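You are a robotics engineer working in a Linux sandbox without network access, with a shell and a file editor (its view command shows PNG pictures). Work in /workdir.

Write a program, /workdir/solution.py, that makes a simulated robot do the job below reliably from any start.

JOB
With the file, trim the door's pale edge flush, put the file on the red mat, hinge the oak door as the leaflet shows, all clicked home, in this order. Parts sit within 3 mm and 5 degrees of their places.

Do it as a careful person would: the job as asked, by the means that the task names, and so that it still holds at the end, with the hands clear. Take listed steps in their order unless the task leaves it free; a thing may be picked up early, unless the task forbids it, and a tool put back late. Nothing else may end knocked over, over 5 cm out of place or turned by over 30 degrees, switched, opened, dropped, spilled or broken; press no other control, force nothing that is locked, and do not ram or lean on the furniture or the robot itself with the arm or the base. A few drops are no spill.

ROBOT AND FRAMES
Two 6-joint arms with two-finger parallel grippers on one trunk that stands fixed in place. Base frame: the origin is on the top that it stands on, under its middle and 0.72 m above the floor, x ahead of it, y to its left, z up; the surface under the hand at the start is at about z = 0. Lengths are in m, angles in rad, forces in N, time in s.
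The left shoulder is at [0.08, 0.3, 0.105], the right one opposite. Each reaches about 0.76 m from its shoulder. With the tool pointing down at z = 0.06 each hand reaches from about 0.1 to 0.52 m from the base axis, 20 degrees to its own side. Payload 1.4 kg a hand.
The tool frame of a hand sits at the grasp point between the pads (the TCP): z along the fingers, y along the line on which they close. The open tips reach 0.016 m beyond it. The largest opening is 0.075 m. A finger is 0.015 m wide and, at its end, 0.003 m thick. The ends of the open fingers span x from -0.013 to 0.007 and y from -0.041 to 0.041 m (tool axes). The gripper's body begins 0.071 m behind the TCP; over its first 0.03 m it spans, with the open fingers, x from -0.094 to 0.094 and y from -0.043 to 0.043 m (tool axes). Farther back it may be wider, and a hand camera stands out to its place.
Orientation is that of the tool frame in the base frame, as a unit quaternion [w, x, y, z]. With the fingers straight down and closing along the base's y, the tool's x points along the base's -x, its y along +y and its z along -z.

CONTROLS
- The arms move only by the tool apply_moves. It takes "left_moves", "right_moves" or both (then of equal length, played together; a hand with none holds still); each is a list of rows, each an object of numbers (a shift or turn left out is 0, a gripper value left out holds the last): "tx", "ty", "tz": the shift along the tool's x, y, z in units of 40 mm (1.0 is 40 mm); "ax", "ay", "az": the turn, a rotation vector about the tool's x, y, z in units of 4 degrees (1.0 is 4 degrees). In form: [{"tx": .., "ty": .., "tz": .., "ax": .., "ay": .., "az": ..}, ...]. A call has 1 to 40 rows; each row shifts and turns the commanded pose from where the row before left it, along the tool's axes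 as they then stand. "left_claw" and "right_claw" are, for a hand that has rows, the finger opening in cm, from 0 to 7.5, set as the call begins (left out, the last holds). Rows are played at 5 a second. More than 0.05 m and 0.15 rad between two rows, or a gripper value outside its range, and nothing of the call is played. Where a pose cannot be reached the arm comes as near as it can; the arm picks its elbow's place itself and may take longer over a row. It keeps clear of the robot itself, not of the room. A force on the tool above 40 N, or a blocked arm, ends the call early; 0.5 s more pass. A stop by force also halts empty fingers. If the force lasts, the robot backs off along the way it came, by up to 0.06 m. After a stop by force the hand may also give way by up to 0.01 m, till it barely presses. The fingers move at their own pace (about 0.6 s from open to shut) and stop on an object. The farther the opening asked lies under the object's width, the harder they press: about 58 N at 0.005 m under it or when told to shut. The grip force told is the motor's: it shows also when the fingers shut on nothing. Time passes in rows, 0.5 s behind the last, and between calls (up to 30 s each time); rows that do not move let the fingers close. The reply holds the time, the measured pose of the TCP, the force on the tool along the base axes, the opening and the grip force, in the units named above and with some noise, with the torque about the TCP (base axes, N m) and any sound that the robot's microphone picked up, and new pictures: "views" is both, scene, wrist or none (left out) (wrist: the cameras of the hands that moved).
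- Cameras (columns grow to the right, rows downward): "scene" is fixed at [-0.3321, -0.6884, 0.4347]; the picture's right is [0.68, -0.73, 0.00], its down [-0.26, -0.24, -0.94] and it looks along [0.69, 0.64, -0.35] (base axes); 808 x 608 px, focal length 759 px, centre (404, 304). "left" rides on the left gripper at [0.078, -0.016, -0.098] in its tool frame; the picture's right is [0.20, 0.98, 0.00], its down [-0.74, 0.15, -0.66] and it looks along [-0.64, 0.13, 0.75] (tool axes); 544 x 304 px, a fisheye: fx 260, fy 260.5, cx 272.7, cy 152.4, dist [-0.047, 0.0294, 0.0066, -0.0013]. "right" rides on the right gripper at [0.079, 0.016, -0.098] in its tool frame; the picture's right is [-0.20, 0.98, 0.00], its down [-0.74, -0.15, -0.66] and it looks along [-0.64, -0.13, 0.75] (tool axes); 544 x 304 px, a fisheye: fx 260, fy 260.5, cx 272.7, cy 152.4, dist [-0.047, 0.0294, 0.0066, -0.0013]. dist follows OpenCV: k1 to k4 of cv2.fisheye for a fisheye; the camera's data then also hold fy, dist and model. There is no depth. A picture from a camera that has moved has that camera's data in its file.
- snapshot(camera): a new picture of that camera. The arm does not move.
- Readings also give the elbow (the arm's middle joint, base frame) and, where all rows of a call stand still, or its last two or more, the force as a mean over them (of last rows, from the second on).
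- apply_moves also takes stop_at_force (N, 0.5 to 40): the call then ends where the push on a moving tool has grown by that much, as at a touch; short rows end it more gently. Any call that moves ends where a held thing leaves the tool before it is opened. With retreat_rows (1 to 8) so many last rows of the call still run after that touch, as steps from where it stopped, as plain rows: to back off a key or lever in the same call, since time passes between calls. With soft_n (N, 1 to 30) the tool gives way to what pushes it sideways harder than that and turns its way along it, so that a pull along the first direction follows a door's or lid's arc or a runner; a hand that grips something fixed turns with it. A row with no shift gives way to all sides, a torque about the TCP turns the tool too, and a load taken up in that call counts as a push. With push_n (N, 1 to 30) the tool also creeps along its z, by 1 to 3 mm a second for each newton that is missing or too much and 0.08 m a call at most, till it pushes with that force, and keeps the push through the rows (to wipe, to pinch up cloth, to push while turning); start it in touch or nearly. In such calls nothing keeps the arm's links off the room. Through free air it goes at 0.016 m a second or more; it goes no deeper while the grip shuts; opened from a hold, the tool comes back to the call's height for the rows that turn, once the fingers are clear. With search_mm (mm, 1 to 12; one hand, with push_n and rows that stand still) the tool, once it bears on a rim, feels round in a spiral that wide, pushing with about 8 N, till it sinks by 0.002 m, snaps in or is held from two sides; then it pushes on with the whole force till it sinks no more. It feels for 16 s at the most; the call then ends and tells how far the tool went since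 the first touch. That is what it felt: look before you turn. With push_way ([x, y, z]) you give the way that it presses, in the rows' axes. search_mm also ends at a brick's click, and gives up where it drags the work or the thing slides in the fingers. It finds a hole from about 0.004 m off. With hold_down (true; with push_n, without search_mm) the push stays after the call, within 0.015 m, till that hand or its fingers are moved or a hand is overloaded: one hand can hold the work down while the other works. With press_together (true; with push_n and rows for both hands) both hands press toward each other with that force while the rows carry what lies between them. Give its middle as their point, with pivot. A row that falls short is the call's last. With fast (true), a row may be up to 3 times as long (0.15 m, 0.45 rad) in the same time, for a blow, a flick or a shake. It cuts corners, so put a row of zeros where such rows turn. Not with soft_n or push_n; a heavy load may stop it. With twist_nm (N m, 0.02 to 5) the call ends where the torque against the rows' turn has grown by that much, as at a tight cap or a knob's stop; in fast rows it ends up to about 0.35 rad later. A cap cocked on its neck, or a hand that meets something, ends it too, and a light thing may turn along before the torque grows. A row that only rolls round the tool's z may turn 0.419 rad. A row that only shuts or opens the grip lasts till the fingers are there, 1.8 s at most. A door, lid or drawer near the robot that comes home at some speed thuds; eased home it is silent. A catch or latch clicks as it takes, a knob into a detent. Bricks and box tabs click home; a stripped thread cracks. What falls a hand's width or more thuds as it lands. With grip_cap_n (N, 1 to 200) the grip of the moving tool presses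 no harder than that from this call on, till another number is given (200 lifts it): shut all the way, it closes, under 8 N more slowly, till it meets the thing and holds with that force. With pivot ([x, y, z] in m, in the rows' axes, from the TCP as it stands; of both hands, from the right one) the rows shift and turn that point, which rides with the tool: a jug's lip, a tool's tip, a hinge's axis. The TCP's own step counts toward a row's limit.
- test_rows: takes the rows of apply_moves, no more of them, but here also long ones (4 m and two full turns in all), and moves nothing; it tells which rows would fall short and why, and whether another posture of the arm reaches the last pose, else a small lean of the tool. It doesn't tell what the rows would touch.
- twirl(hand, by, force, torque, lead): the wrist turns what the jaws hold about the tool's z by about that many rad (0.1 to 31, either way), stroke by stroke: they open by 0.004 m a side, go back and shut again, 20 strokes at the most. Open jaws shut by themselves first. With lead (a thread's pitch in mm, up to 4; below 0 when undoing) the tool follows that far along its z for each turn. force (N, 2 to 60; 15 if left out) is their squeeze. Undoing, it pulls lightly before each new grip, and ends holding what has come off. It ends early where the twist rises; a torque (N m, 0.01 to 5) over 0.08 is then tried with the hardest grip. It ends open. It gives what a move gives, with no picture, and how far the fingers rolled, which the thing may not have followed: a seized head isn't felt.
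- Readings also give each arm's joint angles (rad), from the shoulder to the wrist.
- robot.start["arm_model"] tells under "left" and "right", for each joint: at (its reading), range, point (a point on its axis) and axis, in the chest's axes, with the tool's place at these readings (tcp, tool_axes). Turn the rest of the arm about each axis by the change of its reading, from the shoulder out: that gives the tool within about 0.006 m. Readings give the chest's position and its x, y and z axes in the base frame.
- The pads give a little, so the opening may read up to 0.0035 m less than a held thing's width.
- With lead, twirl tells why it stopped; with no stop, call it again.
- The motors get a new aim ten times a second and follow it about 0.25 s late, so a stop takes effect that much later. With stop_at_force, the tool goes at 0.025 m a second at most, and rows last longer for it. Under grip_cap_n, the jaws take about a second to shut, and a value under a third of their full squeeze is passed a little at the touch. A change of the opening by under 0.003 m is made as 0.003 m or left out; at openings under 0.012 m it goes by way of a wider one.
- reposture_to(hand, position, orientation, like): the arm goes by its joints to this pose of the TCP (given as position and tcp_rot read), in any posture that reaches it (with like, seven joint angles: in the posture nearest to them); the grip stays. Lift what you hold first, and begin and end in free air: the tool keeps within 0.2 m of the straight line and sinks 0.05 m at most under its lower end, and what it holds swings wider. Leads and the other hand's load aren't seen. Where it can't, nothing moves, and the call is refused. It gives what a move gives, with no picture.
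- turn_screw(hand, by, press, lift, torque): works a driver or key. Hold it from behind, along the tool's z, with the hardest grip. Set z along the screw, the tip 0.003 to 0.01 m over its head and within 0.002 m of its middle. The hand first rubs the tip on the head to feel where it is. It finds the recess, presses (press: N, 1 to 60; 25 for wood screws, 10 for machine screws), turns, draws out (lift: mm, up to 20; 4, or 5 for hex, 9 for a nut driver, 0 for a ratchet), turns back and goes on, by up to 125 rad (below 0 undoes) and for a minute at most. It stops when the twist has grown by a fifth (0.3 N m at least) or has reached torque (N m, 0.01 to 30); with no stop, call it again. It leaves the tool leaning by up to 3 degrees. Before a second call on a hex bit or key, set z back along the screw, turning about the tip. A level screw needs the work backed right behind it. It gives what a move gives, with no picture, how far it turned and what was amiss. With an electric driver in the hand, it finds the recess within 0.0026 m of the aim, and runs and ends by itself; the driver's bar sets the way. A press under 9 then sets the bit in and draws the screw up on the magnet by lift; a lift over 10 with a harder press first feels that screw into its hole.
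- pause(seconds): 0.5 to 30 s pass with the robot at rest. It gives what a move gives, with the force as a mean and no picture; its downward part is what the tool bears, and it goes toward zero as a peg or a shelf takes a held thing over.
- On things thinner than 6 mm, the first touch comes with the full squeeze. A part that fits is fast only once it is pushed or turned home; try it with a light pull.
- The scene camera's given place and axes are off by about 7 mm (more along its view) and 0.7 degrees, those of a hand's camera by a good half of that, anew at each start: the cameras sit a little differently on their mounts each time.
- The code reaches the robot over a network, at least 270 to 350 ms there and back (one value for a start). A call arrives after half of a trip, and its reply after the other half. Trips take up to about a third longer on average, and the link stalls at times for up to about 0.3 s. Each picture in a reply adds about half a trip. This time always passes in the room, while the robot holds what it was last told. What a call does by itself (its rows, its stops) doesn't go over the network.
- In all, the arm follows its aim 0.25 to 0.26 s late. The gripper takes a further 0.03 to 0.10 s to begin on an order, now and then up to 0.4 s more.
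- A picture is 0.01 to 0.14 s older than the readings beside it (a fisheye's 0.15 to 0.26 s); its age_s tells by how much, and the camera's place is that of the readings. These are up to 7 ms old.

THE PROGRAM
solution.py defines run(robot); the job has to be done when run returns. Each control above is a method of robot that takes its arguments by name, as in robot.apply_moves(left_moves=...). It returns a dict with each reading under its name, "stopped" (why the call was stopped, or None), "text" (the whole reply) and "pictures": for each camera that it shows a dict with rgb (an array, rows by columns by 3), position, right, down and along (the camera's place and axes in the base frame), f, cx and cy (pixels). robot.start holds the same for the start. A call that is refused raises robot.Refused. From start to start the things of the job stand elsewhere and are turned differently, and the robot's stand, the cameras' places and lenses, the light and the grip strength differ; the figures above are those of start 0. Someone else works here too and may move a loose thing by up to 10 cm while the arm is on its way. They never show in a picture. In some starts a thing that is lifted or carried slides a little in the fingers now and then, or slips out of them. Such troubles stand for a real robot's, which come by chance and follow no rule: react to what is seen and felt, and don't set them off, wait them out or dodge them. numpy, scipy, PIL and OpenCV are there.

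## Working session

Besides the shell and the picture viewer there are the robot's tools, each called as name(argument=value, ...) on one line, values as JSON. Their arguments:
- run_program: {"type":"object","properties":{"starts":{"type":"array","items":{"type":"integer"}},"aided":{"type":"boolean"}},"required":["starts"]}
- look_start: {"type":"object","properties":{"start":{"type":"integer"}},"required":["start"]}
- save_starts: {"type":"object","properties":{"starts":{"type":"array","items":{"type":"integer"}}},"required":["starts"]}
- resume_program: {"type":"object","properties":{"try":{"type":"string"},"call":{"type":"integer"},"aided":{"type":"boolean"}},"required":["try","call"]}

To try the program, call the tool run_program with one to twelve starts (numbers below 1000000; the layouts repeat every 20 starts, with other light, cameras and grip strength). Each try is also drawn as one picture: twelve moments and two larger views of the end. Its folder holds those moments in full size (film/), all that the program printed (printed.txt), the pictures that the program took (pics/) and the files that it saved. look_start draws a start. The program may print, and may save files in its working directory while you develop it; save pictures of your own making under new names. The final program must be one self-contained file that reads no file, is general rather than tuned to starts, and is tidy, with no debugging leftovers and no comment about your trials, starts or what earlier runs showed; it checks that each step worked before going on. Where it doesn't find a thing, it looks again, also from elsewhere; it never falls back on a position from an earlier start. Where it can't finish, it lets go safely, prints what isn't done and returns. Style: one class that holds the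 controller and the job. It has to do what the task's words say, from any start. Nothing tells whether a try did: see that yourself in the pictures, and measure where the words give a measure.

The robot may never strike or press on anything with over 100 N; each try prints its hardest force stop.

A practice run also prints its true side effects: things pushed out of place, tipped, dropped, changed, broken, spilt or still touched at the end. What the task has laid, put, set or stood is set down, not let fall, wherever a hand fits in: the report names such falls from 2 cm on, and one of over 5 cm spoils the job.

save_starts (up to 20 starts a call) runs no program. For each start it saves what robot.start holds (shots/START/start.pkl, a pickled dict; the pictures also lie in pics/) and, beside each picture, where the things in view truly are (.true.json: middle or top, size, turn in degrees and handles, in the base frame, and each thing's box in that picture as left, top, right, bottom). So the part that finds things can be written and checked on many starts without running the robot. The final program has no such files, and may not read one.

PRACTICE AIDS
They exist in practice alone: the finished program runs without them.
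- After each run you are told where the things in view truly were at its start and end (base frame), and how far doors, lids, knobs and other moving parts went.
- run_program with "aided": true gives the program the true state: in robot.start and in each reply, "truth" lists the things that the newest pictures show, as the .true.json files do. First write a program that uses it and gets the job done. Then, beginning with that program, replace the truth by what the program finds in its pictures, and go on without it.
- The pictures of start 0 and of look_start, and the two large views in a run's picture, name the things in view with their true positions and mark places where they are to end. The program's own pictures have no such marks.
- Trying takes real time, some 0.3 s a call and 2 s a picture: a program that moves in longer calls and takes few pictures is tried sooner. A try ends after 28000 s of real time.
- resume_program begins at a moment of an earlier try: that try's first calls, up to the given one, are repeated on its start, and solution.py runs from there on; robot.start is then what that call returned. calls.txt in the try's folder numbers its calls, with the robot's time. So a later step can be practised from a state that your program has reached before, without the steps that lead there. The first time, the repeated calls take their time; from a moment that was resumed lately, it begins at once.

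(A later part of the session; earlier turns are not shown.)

```bash
cd /workdir/dev/src; cat 40_arms.py 45_moves.py 47_room.py
```

```text
class DoorJob:
    """The controller of both arms and the job that they do."""

    def __init__(self, robot):
        self.robot = robot
        self.reading = robot.start
        self.random = np.random.default_rng(0)
        self.board = np.eye(4)
        self.arms = {hand: self.make_arm(hand) for hand in HANDS}
        for hand, arm in self.arms.items():
            arm.aim = self.read_joints(hand)
        self.shapes, self.gripper, self.floor = make_shapes(), make_gripper(), make_floor()
        self.parts, self.shunned = [], []

    # ------------------------------------------------------------------ the arms

    def make_arm(self, hand):
        """An arm's nominal chain with all joints at zero, and the errors that pictures will tell.

        They are: its base's shift (3), joint offsets (6), joint sag (4), the camera's turn (3), its base's lean (2).
        """
        start = self.robot.start
        model, used = start["arm_model"][hand], [0, 1, 3, 4, 5, 6]
        chest = pose(start["chest position"], squared_up(np.array(start["chest axes"]).T))
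        spread = np.r_[0.02, 0.02, 0.002, [0.03, 0.02, 0.03, 0.03, 0.03, 0.03], 0.4 * SAG, [0.007] * 3, 0.005, 0.008]
        arm = Record(used=used, limits=np.array(model["range"])[used],
                     points=apply(chest, np.array(model["point"])[used]),
                     axes=unit(np.array(model["axis"])[used]) @ chest[:3, :3].T,
                     tool=chest @ pose(model["tcp"], squared_up(np.array(model["tool_axes"]).T)),
                     mount=inverse(self.read_pose(hand)) @ make_view(start["pictures"][hand]).frame,
                     errors=np.r_[np.zeros(9), SAG, np.zeros(4), -0.015], doubt=np.diag(spread ** 2),
                     local=np.eye(4), play=0.0, strain=0.0, tips=[], sighted=False, parked=False, held=None)
        arm.tool, arm.points, arm.axes = self.chain(arm, -np.array(model["at"])[used])
        return arm

    def read_pose(self, hand):
        w, x, y, z = self.reading[hand + "_tcp_rot"]
        return pose(self.reading[hand + "_position"], Rotation.from_quat([x, y, z, w]).as_matrix())

    def read_joints(self, hand):
        """The joint angles, sharpened by the tool's pose, which is told more finely."""
        arm = self.arms[hand]
        joints = np.array(self.reading[hand + "_joint angles"])[arm.used]
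        tool, points, axes = self.chain(arm, joints)
        slopes = np.vstack([np.cross(axes, tool[:3, 3] - points).T / 1e-4, axes.T / 1e-3, np.eye(6) / 1e-3])
        miss = twist_between(tool, self.read_pose(hand)) / np.repeat([1e-4, 1e-3], 3)
        return joints + np.linalg.lstsq(slopes, np.r_[miss, np.zeros(6)], rcond=None)[0]

    def opening(self, hand):
        return self.reading[hand + "_grip_width"]

    @staticmethod
    def chain(arm, joints):
        """The tool's pose and the joints' points and axes in the base frame."""
        rotations = turn(arm.axes * joints[..., None])
        frames = pose(arm.points - (rotations @ arm.points[..., None])[..., 0], rotations)
        for i in range(1, 6):
            frames[..., i, :, :] = frames[..., i - 1, :, :] @ frames[..., i, :, :]
        points, axes = ((frames[..., :3, :3] @ vectors[..., None])[..., 0] for vectors in (arm.points, arm.axes))
        return frames[..., 5, :, :] @ arm.tool, points + frames[..., :3, 3], axes

    @staticmethod
    def unchain(arm, tool):
        """The joint angles for a tool pose in the base frame: elbow up, the wrist ahead of the base."""
        base, shoulder, elbow, hand = arm.points[:4]
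        wrist = np.array([arm.points[5, 0], base[1], arm.points[5, 2]])
        motion, mirror = tool @ inverse(arm.tool), np.diag([1, np.sign(base[1]), 1])
        way = (apply(motion, wrist) - base) @ mirror
        bearing = np.arctan2(way[..., 1], way[..., 0])
        rest = turn_about(EZ, -np.degrees(bearing)) @ mirror @ motion[..., :3, :3] @ mirror
        pitch = np.arctan2(-rest[..., 0, 1], -rest[..., 2, 1]) % (2 * np.pi)
        out = np.hypot(way[..., 0], way[..., 1]) + base[0] - shoulder[0] - length(wrist - hand) * np.sin(pitch)
        up = way[..., 2] + base[2] - shoulder[2] - length(wrist - hand) * np.cos(pitch)
        upper, fore = length(elbow - shoulder), length(hand - elbow)
        bend = np.arccos(np.clip((out ** 2 + up ** 2 - upper ** 2 - fore ** 2) / (2 * upper * fore), -1, 1))
        lean = np.arctan2(out, up) - np.arctan2(fore * np.sin(bend), upper + fore * np.cos(bend))
        bend = bend - np.arctan2(hand[0] - elbow[0], hand[2] - elbow[2])
        return np.stack([-bearing, lean, bend, pitch - lean - bend, np.arccos(np.clip(rest[..., 1, 1], -1, 1)),
                         np.arctan2(-rest[..., 1, 0], rest[..., 1, 2])], -1)

    def loads(self, arm, joints):
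        """Gravity's torque on each joint."""
        tool, points, axes = self.chain(arm, joints)
        ends = np.concatenate([points[..., 2:5, :], points[..., 4:, :]], -2)
        ends[..., 4, :] += 0.04 * tool[..., :3, 2]
        carried = np.triu(np.ones((6, 5)), -1) * LINK_MASSES
        levers = carried @ (points[..., 1:, :] + ends) / 2 - carried.sum(1)[:, None] * points
        return -9.81 * (axes[..., 0] * levers[..., 1] - axes[..., 1] * levers[..., 0])

    def true_chain(self, hand, joints):
        """Like chain, but with the arm's errors, in the board's frame."""
        arm = self.arms[hand]
        bent = joints + arm.errors[3:9] + np.r_[0, arm.errors[9:13], 0] * self.loads(arm, joints)
        tool, points, axes = self.chain(arm, bent + np.eye(6)[0] * arm.play)
        frame = self.base_frame(hand)
        return frame @ tool, apply(frame, points), axes @ frame[:3, :3].T

    def base_frame(self, hand):
        arm = self.arms[hand]
        lean = pose(arm.points[0], turn(np.r_[arm.errors[16:], 0])) @ pose(-arm.points[0])
        return shifted(inverse(self.board) @ lean, arm.errors[:3])

    def foot(self, hand):
        """Where the arm stands on the table."""
        return apply(self.base_frame(hand), self.arms[hand].points[0]) * (1, 1, 0)

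    def tool(self, hand):
        """Where the tool truly is: the arm's model, and what the last picture added to it."""
        arm = self.arms[hand]
        return self.true_chain(hand, self.read_joints(hand) - arm.strain)[0] @ arm.local

    def mount(self, hand):
        arm = self.arms[hand]
        return pose(TIP, turn(arm.errors[13:16])) @ pose(-TIP) @ arm.mount

    def solve(self, hand, target, rounds=3):
        """The joint readings that bring the tool to target; slack tells whether the arm can take them."""
        arm, back = self.arms[hand], inverse(self.base_frame(hand))
        wanted = self.unchain(arm, back @ target @ inverse(arm.local))
        joints = wanted - arm.errors[3:9]
        for _ in range(rounds):
            change = wanted - self.unchain(arm, back @ self.true_chain(hand, joints)[0])
            joints = joints + np.clip(change, -0.05, 0.05) * (wanted[..., 2:3] > 0.3)
        return joints

    def slack(self, hand, joints):
        """The angle left to the nearest joint limit, or to a stretched elbow."""
        limits = self.arms[hand].limits
        return np.minimum(np.minimum(joints - limits[:, 0], limits[:, 1] - joints).min(-1), joints[..., 2] - 0.4)

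    # ------------------------------------------------------------------ moves

    def send(self, hand, aims, step, rest=0, claw=None, picture=False, **options):
        """Leads the arm's aim through these joint angles; tells whether all rows ran."""
        arm, rows = self.arms[hand], []
        here = self.chain(arm, arm.aim)[0]
        for aim in aims:
            there = self.chain(arm, aim)[0]
            twist = twist_between(here, there)
            count = int(np.ceil(max(length(twist[:3]) / step, length(twist[3:]) / 0.14, 1e-6)))
            for i in range(count):
                axes = nudged(here, twist * i / count)[:3, :3].T
                values = np.r_[axes @ twist[:3] / 0.04, np.degrees(axes @ twist[3:]) / 4] / count
                rows.append(dict(zip(("tx", "ty", "tz", "ax", "ay", "az"), values.tolist())))
            here, arm.aim = there, aim
        rows += [{}] * rest
        if claw is not None:
            options[hand + "_claw"] = float(np.clip(claw * 100, 0, 7.5))
        for first in range(0, len(rows), 40):
            views = "wrist" if picture and first + 40 >= len(rows) else "none"
            before = self.read_joints(hand)
            self.reading = self.robot.apply_moves(**{hand + "_moves": rows[first:first + 40]}, views=views, **options)
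            arm.play = np.clip(arm.play + before[0] - self.read_joints(hand)[0], -PLAY, PLAY)
            if self.reading["stopped"] or "out of reach" in self.reading["text"]:
                arm.aim = self.read_joints(hand)
                return False
        return True

    def follow(self, hand, path, step, **options):
        """Takes the arm through free air along these joint readings, leading each joint by its friction."""
        arm, here, aims = self.arms[hand], self.read_joints(hand), []
        side, play = np.clip((arm.aim - here) / TRAIL, -1, 1), arm.play
        for there in path:
            share = np.clip((there - here) / np.radians(0.1), -1, 1)
            side, play = side * (1 - abs(share)) + share, play * (1 - abs(share[0])) - share[0] * PLAY
            aims.append(there + side * TRAIL + np.eye(6)[0] * (arm.play - play))
            here = there
        done, arm.strain = self.send(hand, aims, step, **options), 0.0
        here = self.read_joints(hand)
        arm.aim = here + np.clip(arm.aim - here, -TRAIL, TRAIL)
        return done

    def move(self, hand, *targets, step=0.03, **options):
        """Straight moves from target to target."""
        path = self.solve(hand, np.array(targets))
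        return self.slack(hand, path).min() > 0 and self.follow(hand, path, step, **options)

    def swing(self, hand, *stations, **options):
        """A move by the joints, through the joint readings of stations."""
        path, here = [], self.read_joints(hand)
        for there in stations:
            count = int(np.ceil(max(np.abs(there - here).max() / 0.09, 1)))
            path += list(np.linspace(here, there, count + 1)[1:])
            here = there
        return self.follow(hand, path, 0.045, **options)

    def press(self, hand, spot, targets, forces, **options):
        """A row for each tool pose and force: the joints' give makes that force at the tool's spot."""
        joints = self.solve(hand, targets)
        if self.slack(hand, joints).min() < 0:
            return False
        _, points, axes = self.true_chain(hand, joints)
        torques = np.cross(axes, apply(targets, spot)[..., None, :] - points) @ np.asarray(forces)[..., None]
        torques = torques.reshape(-1, 6)
        strains = torques * np.r_[0, SAG, 0]
        self.arms[hand].strain = strains[-1]
        return self.send(hand, joints + torques / STIFFNESS + strains, 0.03, **options)

    def settle(self, hand, target, within=0.0005, tries=5):
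        """Works the tool to target against the joints' friction; tells by how much it misses."""
        for attempt in range(tries + 1):
            miss = twist_between(self.tool(hand), target)
            off = max(length(miss[:3]), 0.04 * length(miss[3:]))
            if off < within or attempt == tries or not self.move(hand, target):
                return off

    # ------------------------------------------------------------------ keeping clear of things

    def room(self, without=None):
        """Height maps of all that stands on the table, widened by 1, 4 and 12 mm."""
        things, tall = np.zeros_like(self.floor), np.zeros_like(self.floor)
        solids = [apply(part.pose, solid.corners) for part in self.parts for solid in part.shape.solids
                  if part is not without and part.in_hand is None]
        for corners in sorted(solids, key=lambda corners: corners[:, 2].max()):
            draw_level(things, corners[:, :2], corners[:, 2].max())
        leaflets = np.arange(MAP_SIZE[0]) / 1000 + MAP_CORNER[0] - BOARD_HALF[0] + 0.008
        tall += np.clip(2.7 * leaflets, 0, 0.3)[:, None]
        for hand in HANDS:
            draw_level(tall, rectangle(-0.04, 0.04, 0.1), 0.004, self.foot(hand)[:2])
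            draw_level(tall, circle(0.07), 0.3, self.foot(hand)[:2])
        draw_level(tall, circle(0.062), 0.5, inverse(self.board)[:2, 3])
        return [np.maximum(widened(np.maximum(self.floor, things), cells), tall) for cells in (1, 4, 12)]

    def gripper_points(self, tools, openings):
        openings = np.asarray(openings)[..., None, None]
        return apply(tools, self.gripper.points + openings / 2 * self.gripper.sides[:, None] * EY)

    def pose_costs(self, hand, tools, openings, room, margin=0.0):
        """How awkward each tool pose is; infinite where it is out of reach or has less than margin under it."""
        costs, openings = np.full(len(tools), np.inf), np.broadcast_to(openings, len(tools))
        for first in range(0, len(tools), 4000):
            joints, raised = (self.solve(hand, shifted(tools[first:first + 4000], lift * EZ), 1) for lift in (0, 0.03))
            slack = np.minimum(self.slack(hand, joints), self.slack(hand, raised) + 0.03)
            some, roll, slack = first + np.flatnonzero(slack > 0.05), joints[slack > 0.05, 5], slack[slack > 0.05]
            points = self.gripper_points(tools[some], openings[some])
            tight, loose = (gap_under(heights, points) - margin for heights in room[:2])
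            camera = length((apply(tools[some], self.mount(hand)[:3, 3]) - self.foot(hand))[:, :2])
            lean = np.degrees(np.arccos(-tools[some, 2, 2].clip(-1, 1)))
            cost = 0.06 / slack + (lean / 45) ** 2 + 0.15 * roll ** 2
            cost += np.clip(-loose / 0.002, 0, 1) + np.clip(1 - tight / 0.0015, 0, 1)
            costs[some] = np.where((tight > 0) & (camera > 0.1), cost, np.inf)
        for other, tool in self.shunned:
            near = (length(tools[:, :3, 3] - tool[:3, 3]) < 0.01) & ((tools * tool)[:, :3, :3].sum((1, 2)) > 2.96)
            costs += 4.0 * near * (other == hand)
        return costs

    def route(self, hand, stations, heights, margin):
        """Joint readings through these stations, raised so that margin stays under the gripper and what it holds."""
        arm = self.arms[hand]
        path = np.vstack([np.linspace(first, second, int(np.abs(second - first).max() / 0.07) + 2)
                          for first, second in zip(stations, stations[1:])])
        tools = self.true_chain(hand, path)[0] @ arm.local
        points = [self.gripper_points(tools, opening) for opening in (self.opening(hand), 0.075 * (arm.held is None))]
        if arm.held is not None:
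            points[1] = apply(tools @ arm.held.in_hand, arm.held.shape.outline)
        lifts = np.clip(margin - gap_under(heights, np.concatenate(points, 1)), 0, None)
        path = self.solve(hand, shifted(tools, cv2.dilate(lifts[:, None], np.ones((3, 1))) * EZ))
        fits = lifts.max() < 0.14 and self.slack(hand, path).min() > min(self.slack(hand, stations[0]) - 0.005, 0)
        return np.vstack([path, stations[-1]]) if fits else None

    def travel(self, hand, target, **options):
        """Takes the tool to target over all that is in its way, after the other hand has made room."""
        other = HANDS[hand == "left"]
        if not self.arms[other].parked and not self.park(other):
            return False
        self.arms[hand].parked = False
        return self.go_over(hand, target, **options)

    def go_over(self, hand, target, **options):
        arm, heights = self.arms[hand], self.room()[2]
        here, there = self.read_joints(hand), self.solve(hand, target)
        middle = self.solve(hand, tool_pose(self.foot(hand) + (0.24, 0, 0.14), 0, 5))
        middle[0] = (here[0] + there[0]) / 2
        for margin in (0.05, 0.025, 0.008) if arm.held is None else (0.022, 0.008):
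            for stations in ((here, there), (here, middle, there)):
                path = self.route(hand, stations, heights, margin)
                if path is not None:
                    return self.follow(hand, path, 0.045, rest=2, **options)
        return False

    def park(self, hand):
        side = 1 if hand == "left" else -1
        self.arms[hand].parked = self.go_over(hand, tool_pose(self.foot(hand) + (0.2, side * 0.12, 0.18), side * 20, 5))
        return self.arms[hand].parked

    def gaze(self, hand, spot, swerve, distance, pitch=5):
        """A view of spot from about that distance, about swerve degrees off the arm's own line; None if there is none."""
        way, eye = spot - self.foot(hand), self.mount(hand)[:3, 3]
        turns, leans, scales = combinations(np.arange(-90, 91, 10.0), np.arange(-48, 41, 8.0), (1, 1.1, 1.25, 1.4))
        tools = tool_pose((0, 0, 0), np.degrees(np.arctan2(way[1], way[0])) + swerve + turns, pitch + leans)
        aims = eye + unit(TIP + 0.012 * EX - eye) * distance * scales[:, None]
        tools = shifted(tools, spot - apply(tools, aims[:, None])[:, 0])
        costs = self.pose_costs(hand, tools, 0.075, self.room(), 0.015) + np.abs(turns) / 20 + np.abs(leans) / 16 + 8 * scales
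        costs[~unblocked(apply(tools, eye), spot + 0.002 * EZ)] = np.inf
        if np.isfinite(costs.min()) and self.travel(hand, tools[costs.argmin()], claw=0.075, picture=True):
            return self.look(hand)
        return None

    def nearest_hands(self, spot):
        """The hands in the order in which they suit a look at spot; one that is at work comes first if it can."""
        return sorted(HANDS, key=lambda hand: length(spot - self.foot(hand)) + 0.12 * self.arms[hand].parked)

    def views_of(self, spot, swerves, distance):
        """Views of spot from several sides, by the first hand that gets any."""
        for hand in self.nearest_hands(spot):
            views = [view for view in (self.gaze(hand, spot, swerve, distance) for swerve in swerves) if view is not None]
            if views:
                return views
        return []
```

```bash
cd /workdir/dev/src; cat 50_sight.py 60_parts.py
```

```text
    # ------------------------------------------------------------------ seeing where the hands are

    def find_board(self, views, weights):
        """Lays the mat's outline over the red that the views show; tells whether it fits."""
        step, best = 0.004, (0, None)
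        xs, ys = np.arange(0.0, 0.64, step), np.arange(-0.7, 0.25, step)
        size = np.round(np.array(MAT_HALF) * 2 / step).astype(int)
        outline = np.pad(np.ones(size, np.float32), 8, constant_values=-3)
        for yaw in np.radians(np.arange(-20, 21, 2)):
            grid = plane_grid(xs, ys, MAT_TOP) @ turn(EZ * yaw).T
            red = sum(weight * sample(redness(view.rgb), project(view, grid)) for view, weight in zip(views, weights))
            scores = cv2.GaussianBlur(cv2.matchTemplate(red, outline, cv2.TM_CCORR), (0, 0), 2)
            if scores.max() > best[0]:
                row, column = np.unravel_index(scores.argmax(), scores.shape) + (np.array(outline.shape) - 1) / 2
                middle = np.array([xs[0] + row * step, ys[0] + column * step - MAT_Y, 0])
                best = (scores.max(), pose(turn(EZ * yaw) @ middle, turn(EZ * yaw)))
        if best[0] < 0.15 * size.prod():
            return False
        self.board = best[1]
        return True

    def gripper_mask(self, view, tool, opening):
        """Where the picture shows the gripper itself or lies outside the lens."""
        rows, columns = np.indices(view.rgb.shape[:2])
        mask = (np.hypot(columns - view.centre[0], rows - view.centre[1]) > 268).astype(np.uint8)
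        mask[:2] = mask[-2:] = 1
        hulls = [[(x, y, -0.072) for x in (-0.09, 0.008) for y in np.linspace(-0.05, 0.05, 7)]]
        for sign in (1, -1):
            sections = [[(x, sign * (opening / 2 + y), z) for x in (back, front) for y in (0, thick)]
                        for z, back, front, thick in FINGER]
            hulls += [first + second for first, second in zip(sections, sections[1:])]
        for hull in hulls:
            fill_hull(mask, view, apply(tool, hull))
        return mask

    def calibrate_mount(self, hand, picture):
        """Places the camera on the hand by where it sees the open fingertips."""
        arm = self.arms[hand]
        view = make_view(picture, arm.mount)
        tips = TIP + np.outer((1, -1), EY) * (self.opening(hand) / 2 + 0.0015)
        found = [find_tip(view, pixel) for pixel in project(view, tips)]
        if any(pixel is None for pixel in found):
            return
        frame = arm.mount
        for _ in range(4):
            miss = (project(view, tips, frame) - found).ravel()
            slopes = np.stack([(project(view, tips, shifted(frame, 1e-6 * axis)) - found).ravel() - miss
                               for axis in np.eye(3)], 1) / 1e-6
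            frame = shifted(frame, -np.linalg.lstsq(slopes, miss, rcond=None)[0])
        if np.abs(miss).max() < 1.5 and length(frame[:3, 3] - arm.mount[:3, 3]) < 0.02:
            arm.tips.append(frame[:3, 3])
            arm.mount = pose(np.median(arm.tips, 0), frame[:3, :3])

    def picture(self, hand):
        """The picture that came with the last move, or else a new one."""
        pictures, self.reading = self.reading.get("pictures") or {}, dict(self.reading, pictures=None)
        return pictures[hand] if hand in pictures else self.robot.snapshot(camera=hand)["pictures"][hand]

    def look(self, hand):
        """A picture from the hand, with the camera placed by the board's edges; the arm learns from it."""
        arm, picture = self.arms[hand], self.picture(hand)
        joints = self.read_joints(hand) - arm.strain
        if len(arm.tips) < 5 and self.opening(hand) > 0.07:
            self.calibrate_mount(hand, picture)
        tool, points, axes = self.true_chain(hand, joints)
        view = make_view(picture, tool @ self.mount(hand))
        view.hand, view.smooth = hand, cv2.GaussianBlur(view.rgb.astype(np.float32), (0, 0), 0.7)
        view.gripper = self.gripper_mask(view, tool, self.opening(hand))
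        view.blocked = cv2.dilate(self.hidden(view, tool), np.ones((9, 9), np.uint8))

        eye = view.frame[:3, 3]
        by_joint = np.vstack([np.cross(axes, eye - points).T, axes.T])
        by_mount = np.vstack([np.cross(tool[:3, :3].T, eye - apply(tool, TIP)).T, tool[:3, :3]])
        by_lean = np.vstack([np.cross((EX, EY), eye - points[0]).T, np.eye(3, 2)])
        slopes = np.hstack([np.eye(6, 3), by_joint, (by_joint * self.loads(arm, joints))[:, 1:5], by_mount, by_lean])
        doubt = slopes @ arm.doubt @ slopes.T + by_joint @ by_joint.T * 0.002 ** 2 + np.diag([4e-4] * 3 + [1e-3] * 3) ** 2
        fits = [fit_board(view, doubt, np.zeros(6), (7, 4, 3, 2.5))]
        if fits[0][2] < 0.7 or not arm.sighted:
            fits += [fit_board(view, doubt, twist, (7, 4, 3, 2.5)) for twist in rough_twists(view, 3 * doubt, self.random)]
        twist, left, view.agree = max(fits, key=lambda fit: fit[2])
        view.twist, view.doubt = twist, doubt
        if view.agree > (0.35 if arm.sighted else 0.6):
            gain = arm.doubt @ slopes.T @ np.linalg.inv(doubt)
            arm.errors = arm.errors + gain @ twist
            arm.doubt = arm.doubt - gain @ (doubt - left) @ gain.T + np.diag(0.05 * gain @ twist) ** 2
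            arm.sighted, view.frame, view.doubt = True, nudged(view.frame, twist), left
        view.tool = view.frame @ inverse(self.mount(hand))
        arm.local = inverse(self.true_chain(hand, joints)[0]) @ view.tool
        return view

    def hidden(self, view, tool):
        """Where the gripper or a known part may hide the board's edges."""
        mask, held = view.gripper.copy(), self.arms[view.hand].held
        for part in self.parts:
            frame = tool @ part.in_hand if part is held else part.pose
            if (frame[:3, 3] - view.frame[:3, 3]) @ view.frame[:3, 2] > 0.03:
                for solid in part.shape.solids:
                    fill_hull(mask, view, apply(frame, solid.corners))
        return mask


    def get_bearings(self):
        """Finds the board, and lets each arm learn its errors from a few looks at it."""
        views, weights = [make_view(self.robot.start["pictures"][camera]) for camera in ("scene", "right")], [1, 0.2]
        for x, y in ((0.3, -0.3), (0.3, -0.15), (0.28, -0.42)):
            self.move("right", tool_pose((x, y, 0.22), 0, 15), rest=2, picture=True)
            views, weights = views + [make_view(self.picture("right"))], weights + [0.3]
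            if self.find_board(views, weights):
                break
        else:
            return False
        for hand, side in (("right", -1), ("left", 1)):
            arm = self.arms[hand]
            stations = ((-0.05, 0.13, 0.2, -15, 15), (-0.1, 0.13, 0.13, -70, 10), (-0.03, 0.12, 0.12, 20, 20),
                        (-0.08, 0.25, 0.13, 0, 0), (-0.05, 0.05, 0.17, -30, 10), (-0.02, 0.2, 0.17, -45, 10))
            for count, (x, y, z, yaw, pitch) in enumerate(stations):
                joints = self.solve(hand, tool_pose((x, side * y, z), side * yaw, pitch))
                if self.slack(hand, joints) > 0 and (count < 4 or not arm.sighted):
                    self.swing(hand, joints, rest=2, picture=True)
                    self.look(hand)
            if not arm.sighted:
                return False
            if hand == "right":
                self.board = self.board @ pose(-arm.errors[:3] * (1, 1, 0))
                arm.errors[:2] = 0
                self.park(hand)
        return True

    # ------------------------------------------------------------------ finding things

    def table_grid(self, height):
        """Points 2 mm apart, at that height over table, board and door."""
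        grid = plane_grid(np.arange(-0.4, 0.22, 0.002), np.arange(-0.6, 0.7, 0.002), 0.0)
        grid[..., 2] = cv2.morphologyEx(height_under(self.floor, grid), cv2.MORPH_CLOSE, np.ones((23, 23))) + height
        return grid

    def fit_near(self, shape, views, spot, spread, hints=()):
        """The best pose of a part near spot in the views, and the share of its edges that they confirm."""
        windows = [make_window(view, spot, shape.radius + 1.5 * spread + 0.004) for view in views]
        count, fits = int(2000 + spread ** 2 * 1e7), []
        starts = [rest_guesses(shape, rest, spot, spread, count, self.floor, self.random) for rest in shape.rests]
        for frames in starts + [hint[None] for hint in hints]:
            fits.append(fit_shape(shape, windows, frames, lambda tried: rest_cost(shape, tried, self.floor), self.random))
        frame, score = max(fits, key=lambda fit: fit[1])
        return levelled(shape, frame), score / len(windows) / shape.table[..., 6].sum(-1).mean()

    def fit_again(self, shape, view, frame, freedom, spread, boxes=(BOARD_BOX, DOOR_BOX)):
        """Like fit_near, for one view of a part that can have moved only a little, in the ways that freedom allows."""
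        window = make_window(view, apply(frame, shape.middle), shape.radius + 3 * spread, boxes)
        scale, middle = np.repeat([1, 1 / (shape.radius + 0.006)], 3) * spread, frame @ pose(shape.middle)
        whole = shape.table[..., 6].sum(-1).mean()

        def cost(tried):
            off = length(twist_between(middle, tried @ pose(shape.middle)) / scale)
            return 0.06 * whole * np.sqrt(off ** 2 + 0.03)

        twists = self.random.normal(size=(1500, 6)) * scale * freedom * self.random.random((1500, 1)) * 1.5
        best, _ = fit_shape(shape, [window], nudged(middle, twists) @ pose(-shape.middle), cost, self.random, freedom)
        return best, fit_score(shape, [window], best[None], 2)[0] / whole

    def fit_file(self, views):
        """The file's pose, by its black handle and grey blade, and how well they show."""
        grid = self.table_grid(0.008)
        marks = sum(file_marks(view, grid) for view in views)
        marks = cv2.GaussianBlur((marks[..., :2] - 0.35 * marks[..., 2:]) / np.maximum(marks[..., 2:], 1), (0, 0), 2.5)
        along = np.arange(-0.182, 0.16, 0.008)
        wanted = np.c_[np.select([along < -0.086, along < -0.06], [1, -2], -0.1), 0.6 * (along > -0.07)]
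        handles = grid[::2, ::2][widened(marks[..., 0], 15)[::2, ::2] > 0.1]
        if not len(handles):
            return None, 0
        tried = np.c_[handles[self.random.integers(len(handles), size=32000), :2], self.random.uniform(0, 2 * np.pi, 32000)]
        for scatter in (0.012, 0.006, 0.003, 0.0015, 0.0007):
            ways = np.c_[np.cos(tried[:, 2]), np.sin(tried[:, 2])]
            points = tried[:, None, :2] + (along[:, None] + 0.135) * ways[:, None]
            scores = (sample(marks, (points - grid[0, 0, :2])[..., ::-1] / 0.002) * wanted).sum((1, 2))
            best = tried[np.argsort(-scores)[:40]]
            tried = np.repeat(best, 200, 0) + self.random.normal(size=(8000, 3)) * scatter * (1, 1, 6)
        x, y, yaw = best[0]
        spot = (x + 0.135 * np.cos(yaw), y + 0.135 * np.sin(yaw), 0)
        return laid_file(self.shapes["file"], spot, np.degrees(yaw), self.floor), scores.max() / wanted.clip(0).sum() / 0.65

    def known(self, name):
        return [part for part in self.parts if part.shape.name == name]

    def missing(self, name):
        return len(self.known(name)) < (1 if name == "file" else len(HOLDERS[name]))

    def forget(self, part):
        self.parts = [other for other in self.parts if other is not part]

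    def is_free(self, spot, margin, without=None):
        """Whether spot lies clear of the known things, the robot's own feet and the leaflets."""
        taken = any(length(apply(part.pose, solid.points) - spot).min() < margin
                    for part in self.parts if part is not without for solid in part.shape.solids)
        on_plate = any((np.abs(spot - self.foot(hand))[:2] < (0.045, 0.108)).all() for hand in HANDS)
        return not (taken or on_plate or spot[0] > 0.17 or length(apply(self.board, spot)[:2]) < 0.07)

    def candidates(self, shape, views):
        """Poses in which the views may show such a part, the likeliest first."""
        if shape.name == "file":
            frame, share = self.fit_file(views)
            return [frame] if share > 0.18 else []
        grid, spread = self.table_grid(0.012), 0.028 if shape.name == "hinge" else 0.011
        patches = [patch for view in views for patch in blobs(view, grid, 1 if shape.name == "pin" else -1)]
        homes = [pose((*middle, BOARD_TOP)) for middle in HOLDERS[shape.name]]
        spots = [(apply(frame, shape.middle), 0.002, [frame]) for frame in homes]
        for _, spot in sorted(patches, key=lambda patch: -patch[0]):
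            if all(length(spot - other) > spread for other, _, hints in spots if not hints) and self.is_free(spot, 0.011):
                spots.append((spot, spread, []))
        fits = []
        for spot, reach, hints in spots[:16]:
            near = sorted(((length(view.frame[:3, 3] - spot), i) for i, view in enumerate(views)
                           if in_sight(view, spot + 0.003 * EZ)))
            near = [views[i] for distance, i in near[:3] if distance < 1.35 * near[0][0]]
            if near and not any(length(apply(frame, shape.middle) - spot) < shape.radius for share, frame in fits if share > 0.2):
                frame, share = self.fit_near(shape, near, spot, reach, hints)
                if share > 0 and not hints:
                    frame, share = self.fit_near(shape, near, apply(frame, shape.middle), 0.008, [frame])
                fits.append((share, frame))
        return [frame for share, frame in sorted(fits, key=lambda fit: -fit[0]) if share > 0.09]

    def examine(self, part):
        """Settles a loose thing's pose by close views from two sides; tells whether it is there."""
        shape, spot = part.shape, apply(part.pose, part.shape.middle)
        if shape.name == "file":
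            views = self.views_of(apply(part.pose, -0.09 * EX), (-20, 20), 0.27)
            frame, share = self.fit_file(views) if views else (None, 0)
        else:
            views = self.views_of(spot, (-45, 45), 0.18)
            frame, share = self.fit_near(shape, views, spot, 0.008, [part.pose]) if views else (None, 0)
        self.note("examine", part, frame, share)
        part.sharp = share > 0.2 and (shape.name == "file" or self.is_free(apply(frame, shape.middle), 0.005, part))
        if part.sharp:
            part.pose = frame
        return part.sharp

    def search(self, names, spots, swerves):
        """Looks at spots, and adds those of the missing things that show there."""
        if not any(map(self.missing, names)):
            return
        spots = [np.r_[spot[:2], height_under(self.floor, np.array(spot)) + 0.01] for spot in spots]
        views = [view for spot in spots for view in self.views_of(spot, swerves, 0.25)]
        for name in filter(self.missing, names if views else ()):
            shape, tried = self.shapes[name], []
            for frame in self.candidates(shape, views):
                spot = apply(frame, shape.middle)
                if self.missing(name) and self.is_free(spot, 0.006) and all(length(spot - other) > 0.008 for other in tried):
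                    part = Record(shape=shape, pose=frame, sharp=False, seated=False, in_hand=None)
                    self.parts.append(part)
                    tried.append(spot)
                    if not self.examine(part):
                        self.forget(part)

    def find(self, names, spot=None):
        """Looks for what is missing: round spot, where such things are kept, and then all over."""
        if spot is not None:
            self.search(names, [spot], (-50, 0, 50))
        self.search(names, [(-0.05, MAT_Y)] if names == ["file"] else NEAR_SPOTS, (0,))
        for swerve in (35, -35):
            self.search(names, NEAR_SPOTS[::-1], (swerve,))
            self.search(names, FAR_SPOTS, (-swerve / 2,))

    def find_again(self, part, spot):
        self.forget(part)
        self.find([part.shape.name], spot)

    def note(self, *a):
        pass
```

```bash
cd /workdir/dev/src; cat 70_handling.py 80_job.py
```

```text
    # ------------------------------------------------------------------ choosing grips

    def grip_costs(self, hand, shape, frames, room):
        """The cost of each grip on each pose of a part, and that pose's twin which gives it."""
        frames, grips = frames[:, None] @ shape.twins, shape.grips
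        closing, along = (frames[..., 2, :3] @ grips.frames[:, :3, axis].T for axis in (1, 2))
        state, twin, grip = np.nonzero((along < -0.62) & (np.abs(closing) < 0.36))
        costs = np.full(along.shape, np.inf)
        costs[state, twin, grip] = self.pose_costs(hand, frames[state, twin] @ grips.frames[grip],
                                                   grips.widths[grip] + FINGER_ROOM, room)
        costs += 3 * np.abs(closing)
        return costs.min(1), costs.argmin(1)

    def resting_poses(self, part):
        """Poses in which a part can be left for a new grip, and what each one costs."""
        shape, frames, costs = part.shape, [], []
        spots = [(CUP_X, CUP_Y), (CUP_X, -CUP_Y)] if shape.name == "hinge" else RESTING_SPOTS
        for x, y in spots if shape.name != "file" else ():
            if self.is_free(np.array([x, y, height_under(self.floor, np.array([x, y])) + 0.01]), 0.025, part):
                for rest, cost in zip(shape.rests, shape.rest_costs):
                    yaws = np.arange(0.0, 360 / (len(shape.twins) if abs(rest[2, 2]) > 0.99 else 1), 15)
                    frames += list(dropped(shape, pose((x, y, 0), turn_about(EZ, yaws) @ rest), self.floor))
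                    costs += [cost] * len(yaws)
        return frames, costs

    def plan(self, part, seat, resting=True):
        """The next stage of a part's cheapest way to seat: by which hand and grip, from which twin, to where."""
        shape, room = part.shape, self.room(part)
        frames, extra = self.resting_poses(part) if resting else ([], [])
        frames, extra = np.array([part.pose, seat] + frames), np.array([np.inf, 0] + extra)
        costs, twins = map(np.array, zip(*(self.grip_costs(hand, shape, frames, room) for hand in HANDS)))
        left = np.where(extra == 0, 0, np.inf)
        for _ in range(4):
            onward = costs + (left + extra)[:, None]
            whole = costs + onward.min(1, keepdims=True) + shape.grips.costs
            left = np.where(extra == 0, 0, whole.min((0, 2)))
        side, grip = np.unravel_index(whole[:, 0].argmin(), whole[:, 0].shape)
        state = onward[side, :, grip].argmin()
        return Record(cost=left[0], hand=HANDS[side], grip=grip, twin=shape.twins[twins[side, 0, grip]],
                      target=frames[state] @ shape.twins[twins[side, state, grip]], final=state == 1)

    def best_plan(self, part, seat):
        direct = self.plan(part, seat, False)
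        return direct if direct.cost < 4 else self.plan(part, seat)

    # ------------------------------------------------------------------ taking and leaving things

    def pick(self, hand, part, grip):
        """Takes a thing by that grip and lifts it; tells whether it is in the hand."""
        shape, arm = part.shape, self.arms[hand]
        frame, width = shape.grips.frames[grip], shape.grips.widths[grip]
        opening, tool = width + (0.025 if shape.name == "file" else FINGER_ROOM), part.pose @ frame
        if not self.travel(hand, backed_off(tool, 0.03), claw=opening, picture=True):
            self.shunned.append((hand, tool))
            return False
        freedom = np.array([1, 1, 0, 0, 0, len(shape.twins) < 3])
        found, share = self.fit_again(shape, self.look(hand), part.pose, freedom, 0.002 + shape.radius / 60)
        self.note("hover", part, found, share)
        part.sharp = False
        if share < 0.08:
            return False
        part.pose = found if len(shape.twins) < 3 else pose(found[:3, 3], part.pose[:3, :3])
        tool = part.pose @ frame
        if self.move(hand, backed_off(tool, 0.012), backed_off(tool, 0.001), step=0.012, rest=1):
            self.settle(hand, tool, 0.0007, 3)
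            self.send(hand, [], 1, rest=5, claw=0)
            part.width, part.grip = width, inverse(frame)
            slip = twist_between(part.grip, inverse(self.tool(hand)) @ part.pose)
            arm.held, part.in_hand = part, nudged(part.grip, slip * IN_FINGERS)
            self.note("shut", part, hand, tool)
            if self.holds(hand) and self.opening(hand) < width + 0.002:
                self.move(hand, shifted(self.tool(hand), 0.022 * EZ), step=0.01, rest=1)
                return self.holds(hand)
        self.shunned.append((hand, tool))
        self.let_go(hand, opening)
        return False

    def holds(self, hand):
        part = self.arms[hand].held
        return part is not None and self.opening(hand) > part.width - 0.0055

    def held_pose(self, hand):
        return self.tool(hand) @ self.arms[hand].held.in_hand

    def let_go(self, hand, opening):
        """Eases the hand, opens it and takes it up and away."""
        arm = self.arms[hand]
        self.press(hand, TIP, self.tool(hand), np.zeros(3), rest=2)
        if self.holds(hand):
            arm.held.pose = self.held_pose(hand)
        if arm.held is not None:
            arm.held.in_hand, arm.held = None, None
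        self.send(hand, [], 1, rest=5, claw=opening)
        tool = self.tool(hand)
        self.move(hand, backed_off(tool, 0.012), backed_off(tool, 0.03), step=0.008)

    def check_grip(self, hand):
        """Looks where the held thing sits in the fingers, and where the hand is."""
        part, view = self.arms[hand].held, self.look(hand)
        close = Record(**dict(vars(view), frame=self.mount(hand)))
        found, share = self.fit_again(part.shape, close, part.in_hand, IN_FINGERS, 0.002, ())
        self.note("in hand", part, found, share)
        if share > 0.1:
            part.in_hand = found
        return view

    def hover(self, hand, frame):
        """Brings the held thing to frame, checked by a look; returns the last view, or None if it cannot."""
        part, view = self.arms[hand].held, None
        for go in (self.travel, self.move, self.move):
            options = dict(picture=True) if go == self.travel else dict(picture=True, rest=2)
            if not go(hand, frame @ inverse(part.in_hand), **options) or not self.holds(hand):
                return None
            view = self.check_grip(hand)
            if length(self.held_pose(hand)[:3, 3] - frame[:3, 3]) < 0.003:
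                break
        return view

    def bear(self, hand, frame, forces, **options):
        """Presses with the held thing's lowest point, which is meant to be as in frame."""
        part = self.arms[hand].held
        lowest = part.in_hand[:3, 3] + part.in_hand[:3, 2] * part.shape.corners[:, 2].min() * (frame[2, 2] > 0.9)
        return self.press(hand, lowest, frame @ inverse(part.in_hand), forces, **options) and self.holds(hand)

    def put_down(self, hand, frame):
        """Sets the held thing down on level ground; tells whether it got there."""
        part = self.arms[hand].held
        if self.hover(hand, shifted(frame, 0.012 * EZ)) is None:
            return False
        if not self.move(hand, shifted(frame, 0.001 * EZ) @ inverse(part.in_hand), step=0.005):
            return False
        self.bear(hand, frame, np.outer((2, 3.5), -EZ), rest=2)
        self.let_go(hand, part.width + FINGER_ROOM + 0.004)
        return True

    # ------------------------------------------------------------------ putting parts into their holes

    def shake(self, hand, frame, way, rows, swing, sweep):
        """Rubs the held part over frame, quickly along way and slowly across it; returns where it then is."""
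        k = np.arange(rows + 1)
        quick = swing * (-1) ** (k // 2) * np.minimum(1, np.minimum((k + 1) / 3, (rows - k) / 5))
        slow, down = sweep * np.sin(2 * np.pi * k / rows), np.interp(k, (rows - 6, rows), (4.5, 7))
        self.bear(hand, frame, np.c_[quick, slow, down] @ np.array([way, np.cross(EZ, way), -EZ]), rest=1)
        self.note("shake", hand, frame)
        return self.held_pose(hand)[:3, 3] - frame[:3, 3]

    def seek_hole(self, hand, mouth, way):
        """Feels for the hole with the held part, whose pose at the hole's mouth is given; tells whether it sank in."""
        part, lead = self.arms[hand].held, np.zeros(3)
        if not self.move(hand, shifted(mouth, -0.001 * EZ) @ inverse(part.in_hand)):
            return False
        for rows, swing, sweep in ((10, 1.8, 0), (38, 2.2, 0.9), (38, 2.6, 1.3)):
            miss = self.shake(hand, shifted(mouth, lead), way, rows, swing, sweep) + lead
            if miss[2] < -0.002 or not self.holds(hand):
                return self.holds(hand)
            lead = lead - np.clip(miss, -0.003, 0.003) * (1, 1, 0)
        return False

    def withdraw(self, hand):
        k = np.arange(11)
        frames = shifted(self.held_pose(hand), np.outer(k, 0.0015 * EZ))
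        part, forces = self.arms[hand].held, np.c_[0.7 * (-1) ** k, 0.7 * (-1) ** (k // 2), 2 + 0 * k] * (k < 8)[:, None]
        self.press(hand, part.in_hand[:3, 3], frames @ inverse(part.in_hand), forces)

    def clicked(self):
        heard = " ".join(line for line in self.reading["text"].splitlines() if "heard" in line)
        return "snap" in heard or "click" in heard

    def push_home(self, hand, seat):
        """Pushes the held part down ever harder; tells whether it clicked."""
        for force in (9, 13, 17, 21, 25):
            frame = pose(self.held_pose(hand)[:3, 3], seat[:3, :3])
            if self.clicked() or not self.bear(hand, frame, np.outer((force - 2, force), -EZ), rest=3):
                break
            self.note("push", hand, seat, force)
        return self.clicked()

    def insert(self, hand, seat):
        """Puts the held part into its hole and home; tells whether it sits."""
        part = self.arms[hand].held
        name, depth = part.shape.name, -part.shape.corners[:, 2].min()
        cup = np.array([CUP_X, np.sign(seat[1, 3]) * CUP_Y, seat[2, 3]])
        way = EX if name == "hinge" else unit(seat[:3, 3] - cup)
        for attempt in range(3):
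            mouth = shifted(seat, np.r_[self.random.normal(size=2) * 0.0006 * attempt, depth])
            view = self.hover(hand, shifted(mouth, 0.007 * EZ))
            if view is None:
                return False
            if name == "pin":
                mouth = shifted(mouth, (turn_about(EZ, self.hinge_yaw(view, cup[1])) - np.eye(3)) @ (seat[:3, 3] - cup))
            if self.seek_hole(hand, mouth, way):
                level = max(self.held_pose(hand)[2, 3] - seat[2, 3], 0) if name != "hinge" else 0
                left = self.shake(hand, shifted(seat, level * EZ), way, 20, 1.2, 1.2)[2] + level
                if left < 0.002 if name == "hinge" else self.push_home(hand, seat):
                    self.let_go(hand, part.width + FINGER_ROOM)
                    part.pose = seat
                    return True
            if not self.holds(hand):
                return False
            self.withdraw(hand)
        return False

    def hinge_yaw(self, view, y):
        """How far the hinge in the cup at y is turned (degrees)."""
        shape, yaws, cup = self.shapes["hinge"], np.arange(-20, 20.1, 0.5), np.array([CUP_X, y, DOOR_TOP])
        windows, frames = [make_window(view, cup + shape.middle, shape.radius + 0.01)], pose(cup, turn_about(EZ, yaws))
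        scores = sum(fit_score(shape, windows, frames, level) for level in (1, 2)) - 2 * np.abs(yaws)
        self.note("yaw", y, yaws[scores.argmax()], scores.max())
        return yaws[scores.argmax()]

    # ------------------------------------------------------------------ the job

    def put_aside(self, hand):
        """Leaves what the hand holds on the nearest free place; looks for it if it has slipped out."""
        part, spot = self.arms[hand].held, self.tool(hand)[:3, 3]
        if part is None:
            return
        frames = np.array([part.pose] + self.resting_poses(part)[0])
        costs = self.pose_costs(hand, frames @ inverse(part.in_hand), part.width + FINGER_ROOM, self.room())
        costs += 10 * length(frames[:, :3, 3] - spot) + 2 * length(twist_between(self.held_pose(hand), frames)[:, 3:])
        for frame in frames[np.argsort(costs)[:3]]:
            if self.holds(hand) and self.leave(hand, frame):
                return
        spot = self.tool(hand)[:3, 3]
        self.let_go(hand, 0.06)
        self.find_again(part, spot)

    def leave(self, hand, frame):
        in_cup = self.arms[hand].held.shape.name == "hinge" and frame[2, 3] > DOOR_TOP - 0.003
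        return self.insert(hand, frame) if in_cup else self.put_down(hand, frame)

    def advance(self, part, seat):
        """Takes a loose thing one stage on its way to seat, and leaves the hand empty; tells whether it is there."""
        if not part.sharp and not self.examine(part):
            self.find_again(part, part.pose[:3, 3])
            return False
        plan = self.best_plan(part, seat)
        self.note("plan", part, plan)
        if not np.isfinite(plan.cost):
            part.sharp = False
            return False
        part.pose = part.pose @ plan.twin
        done = self.pick(plan.hand, part, plan.grip)
        if done and plan.final and part.shape.name != "file":
            part.seated = done = self.insert(plan.hand, plan.target)
        elif done:
            done = self.leave(plan.hand, plan.target)
        self.put_aside(plan.hand)
        return done and plan.final

    def fill(self, name, seat):
        """Gets a part of that name into seat; tells whether one sits there."""
        part = None
        for _ in range(14):
            loose = [other for other in self.known(name) if not other.seated]
            if not loose:
                self.find([name])
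                loose = [other for other in self.known(name) if not other.seated]
                if not loose:
                    return False
            if not any(other is part for other in loose):
                part = min(loose, key=lambda other: self.plan(other, seat, False).cost)
            if self.advance(part, seat):
                return True
        return False

    def hinge_door(self):
        """Fits hinges, pins and covers in the leaflet's order; returns what could not be fitted."""
        for name, offsets in (("hinge", [(0, 0, 0)]),
                              ("pin", [(HOLE_X - CUP_X, y, FLANGE_TOP) for y in (-HOLE_Y, HOLE_Y)]),
                              ("cover", [(SLOT_X, 0, ARM_TOP)])):
            seats = [pose(np.add((CUP_X, y, DOOR_TOP), offset)) for y in (-CUP_Y, CUP_Y) for offset in offsets]
            if not all([self.fill(name, seat) for seat in seats]):
                return f"not every {name} is fitted, and the steps after that are left"
        return None

    def proud_places(self):
        """Where along the door's edge the pale band still stands over the top, or could not be seen."""
        ys = np.arange(-0.144, 0.145, 0.002)
        ridges, distances = np.ones(len(ys)), np.full(len(ys), 0.26)
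        for y, swerve in ((-0.1, -15), (0, -20), (0.1, -20), (-0.1, 15), (0, 15), (0.1, 15)):
            if (distances[np.abs(ys - y) < 0.05] >= 0.26).any():
                for view in self.views_of(np.array([EDGE_X, y, DOOR_TOP]), (swerve,), 0.19):
                    ridge, seen = ridge_heights(view, ys)
                    distance = length(np.stack(np.broadcast_arrays(EDGE_X, ys, DOOR_TOP), 1) - view.frame[:3, 3])
                    nearer = seen & (distance < distances)
                    ridges[nearer], distances[nearer] = ridge[nearer], distance[nearer]
        self.note("ridges", ridges)
        return ys[np.convolve(ridges > 0.045, np.ones(9), "same") >= 7]

    def stroke_costs(self, in_hand, ends, room):
        """For strokes between the ends at each of several yaws: their cost, and the file's poses at the ends."""
        yaws, ys = combinations(np.arange(-45.0, 76, 5), ends)
        frames = filing_pose(ys, yaws)
        costs = self.pose_costs("right", frames @ inverse(in_hand), 0.025, room) + np.abs(yaws - 50) / 80
        handle = self.shapes["file"].outline[self.shapes["file"].outline[:, 0] < FILE_GRIP - 0.02]
        costs[gap_under(room[2], apply(frames, handle)) < 0.002] = np.inf
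        return costs.reshape(-1, len(ends)).sum(1), frames.reshape(-1, len(ends), 4, 4)

    def filing_grip(self, file, stretches):
        """The grip, from the handle's side, that suits both the file as it lies and the strokes; None if none does."""
        grips, room = file.shape.grips, self.room(file)
        costs = self.grip_costs("right", file.shape, file.pose[None], room)[0][0]
        usable = np.flatnonzero(np.isfinite(costs) & (grips.frames[:, 0, 0] < 0) & (grips.frames[:, 0, 2] > 0.25))
        totals = [costs[grip] + sum(min(self.stroke_costs(inverse(grips.frames[grip]), ends, room)[0].min(), 50)
                                    for ends in stretches) + 30 * abs(grips.frames[grip, 0, 2] - 0.42) for grip in usable]
        return usable[np.argmin(totals)] if totals else None

    def file_stretch(self, ends):
        """Draws the held file to and fro over a stretch of the edge."""
        file = self.arms["right"].held
        costs, frames = self.stroke_costs(file.in_hand, ends, self.room())
        first, last = frames[costs.argmin()]
        self.note("stretch", ends, heading(first), costs.min())
        if not np.isfinite(costs.min()) or self.hover("right", shifted(first, 0.015 * EZ)) is None:
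            return
        shares = np.tile((0, 1 / 3, 2 / 3, 1, 1, 1, 2 / 3, 1 / 3, 0, 0), 4)
        drags = np.tile((1, 1, 1, 1, 0.7, -1, -1, -1, -1, -0.7), 4)
        frames = shifted(first, np.outer(shares, last[:3, 3] - first[:3, 3]))
        contact = apply(file.in_hand @ inverse(first), np.array([EDGE_X, ends[0], DOOR_TOP]))
        self.move("right", first @ inverse(file.in_hand), step=0.008)
        for _ in range(2):
            if not self.holds("right") or not self.press("right", contact, frames @ inverse(file.in_hand),
                                                         np.outer(drags, 3.5 * EY) - 6.5 * EZ):
                break
            self.note("stroked", first)
        if self.holds("right"):
            self.move("right", shifted(self.tool("right"), 0.012 * EZ), step=0.01)

    def trim_edge(self):
        """Files the edge flush and leaves the file on the mat; returns what is not done."""
        bounds = np.linspace(0.014 - DOOR_HALF[1], DOOR_HALF[1] - 0.014, 7)
        stretches = [(first - 0.006, last + 0.006) for first, last in zip(bounds, bounds[1:])]
        rest, todo = laid_file(self.shapes["file"], (0, MAT_Y, 0), 30.0, self.floor), stretches
        for _ in range(9):
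            self.find(["file"])
            if self.missing("file"):
                return "the file was not found"
            file = self.known("file")[0]
            if not file.sharp and not self.examine(file):
                self.find_again(file, file.pose[:3, 3])
                continue
            on_mat = (np.abs(twist_between(rest, file.pose)) < (0.02, 0.02, 0.004, 0.2, 0.05, 0.2)).all()
            if on_mat and not todo:
                return None
            grip = self.filing_grip(file, todo) if todo else None
            if grip is None:
                self.advance(file, rest)
                continue
            picked = self.pick("right", file, grip)
            for ends in todo if picked else ():
                if self.holds("right"):
                    self.file_stretch(ends)
            if self.holds("right"):
                self.put_down("right", rest)
            self.put_aside("right")
            if picked:
                places = self.proud_places()
                todo = [ends for ends in stretches if ((places > ends[0] + 0.004) & (places < ends[1] - 0.004)).any()]
        return "the edge is not flush all along" if todo else "the file is not on the mat"

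    def do_job(self):
        """Returns what is not done, or None."""
        if not self.get_bearings():
            return "the job board was not found"
        self.search(list(HOLDERS), NEAR_SPOTS, (0,))
        trouble = self.trim_edge()
        if trouble:
            return trouble + ", so the door is not hinged"
        self.find(list(HOLDERS))
        return self.hinge_door()

    def run(self):
        try:
            trouble = self.do_job()
        except self.robot.Refused as refusal:
            trouble = f"the robot refused a move ({refusal})"
        for hand in sorted(HANDS, key=lambda hand: self.arms[hand].parked):
            self.put_aside(hand)
            if self.arms[hand].sighted:
                self.park(hand)
        print(f"Not done: {trouble}." if trouble else "The edge is flush, the file is on the mat and the door is hinged.")


def run(robot):
    DoorJob(robot).run()
```

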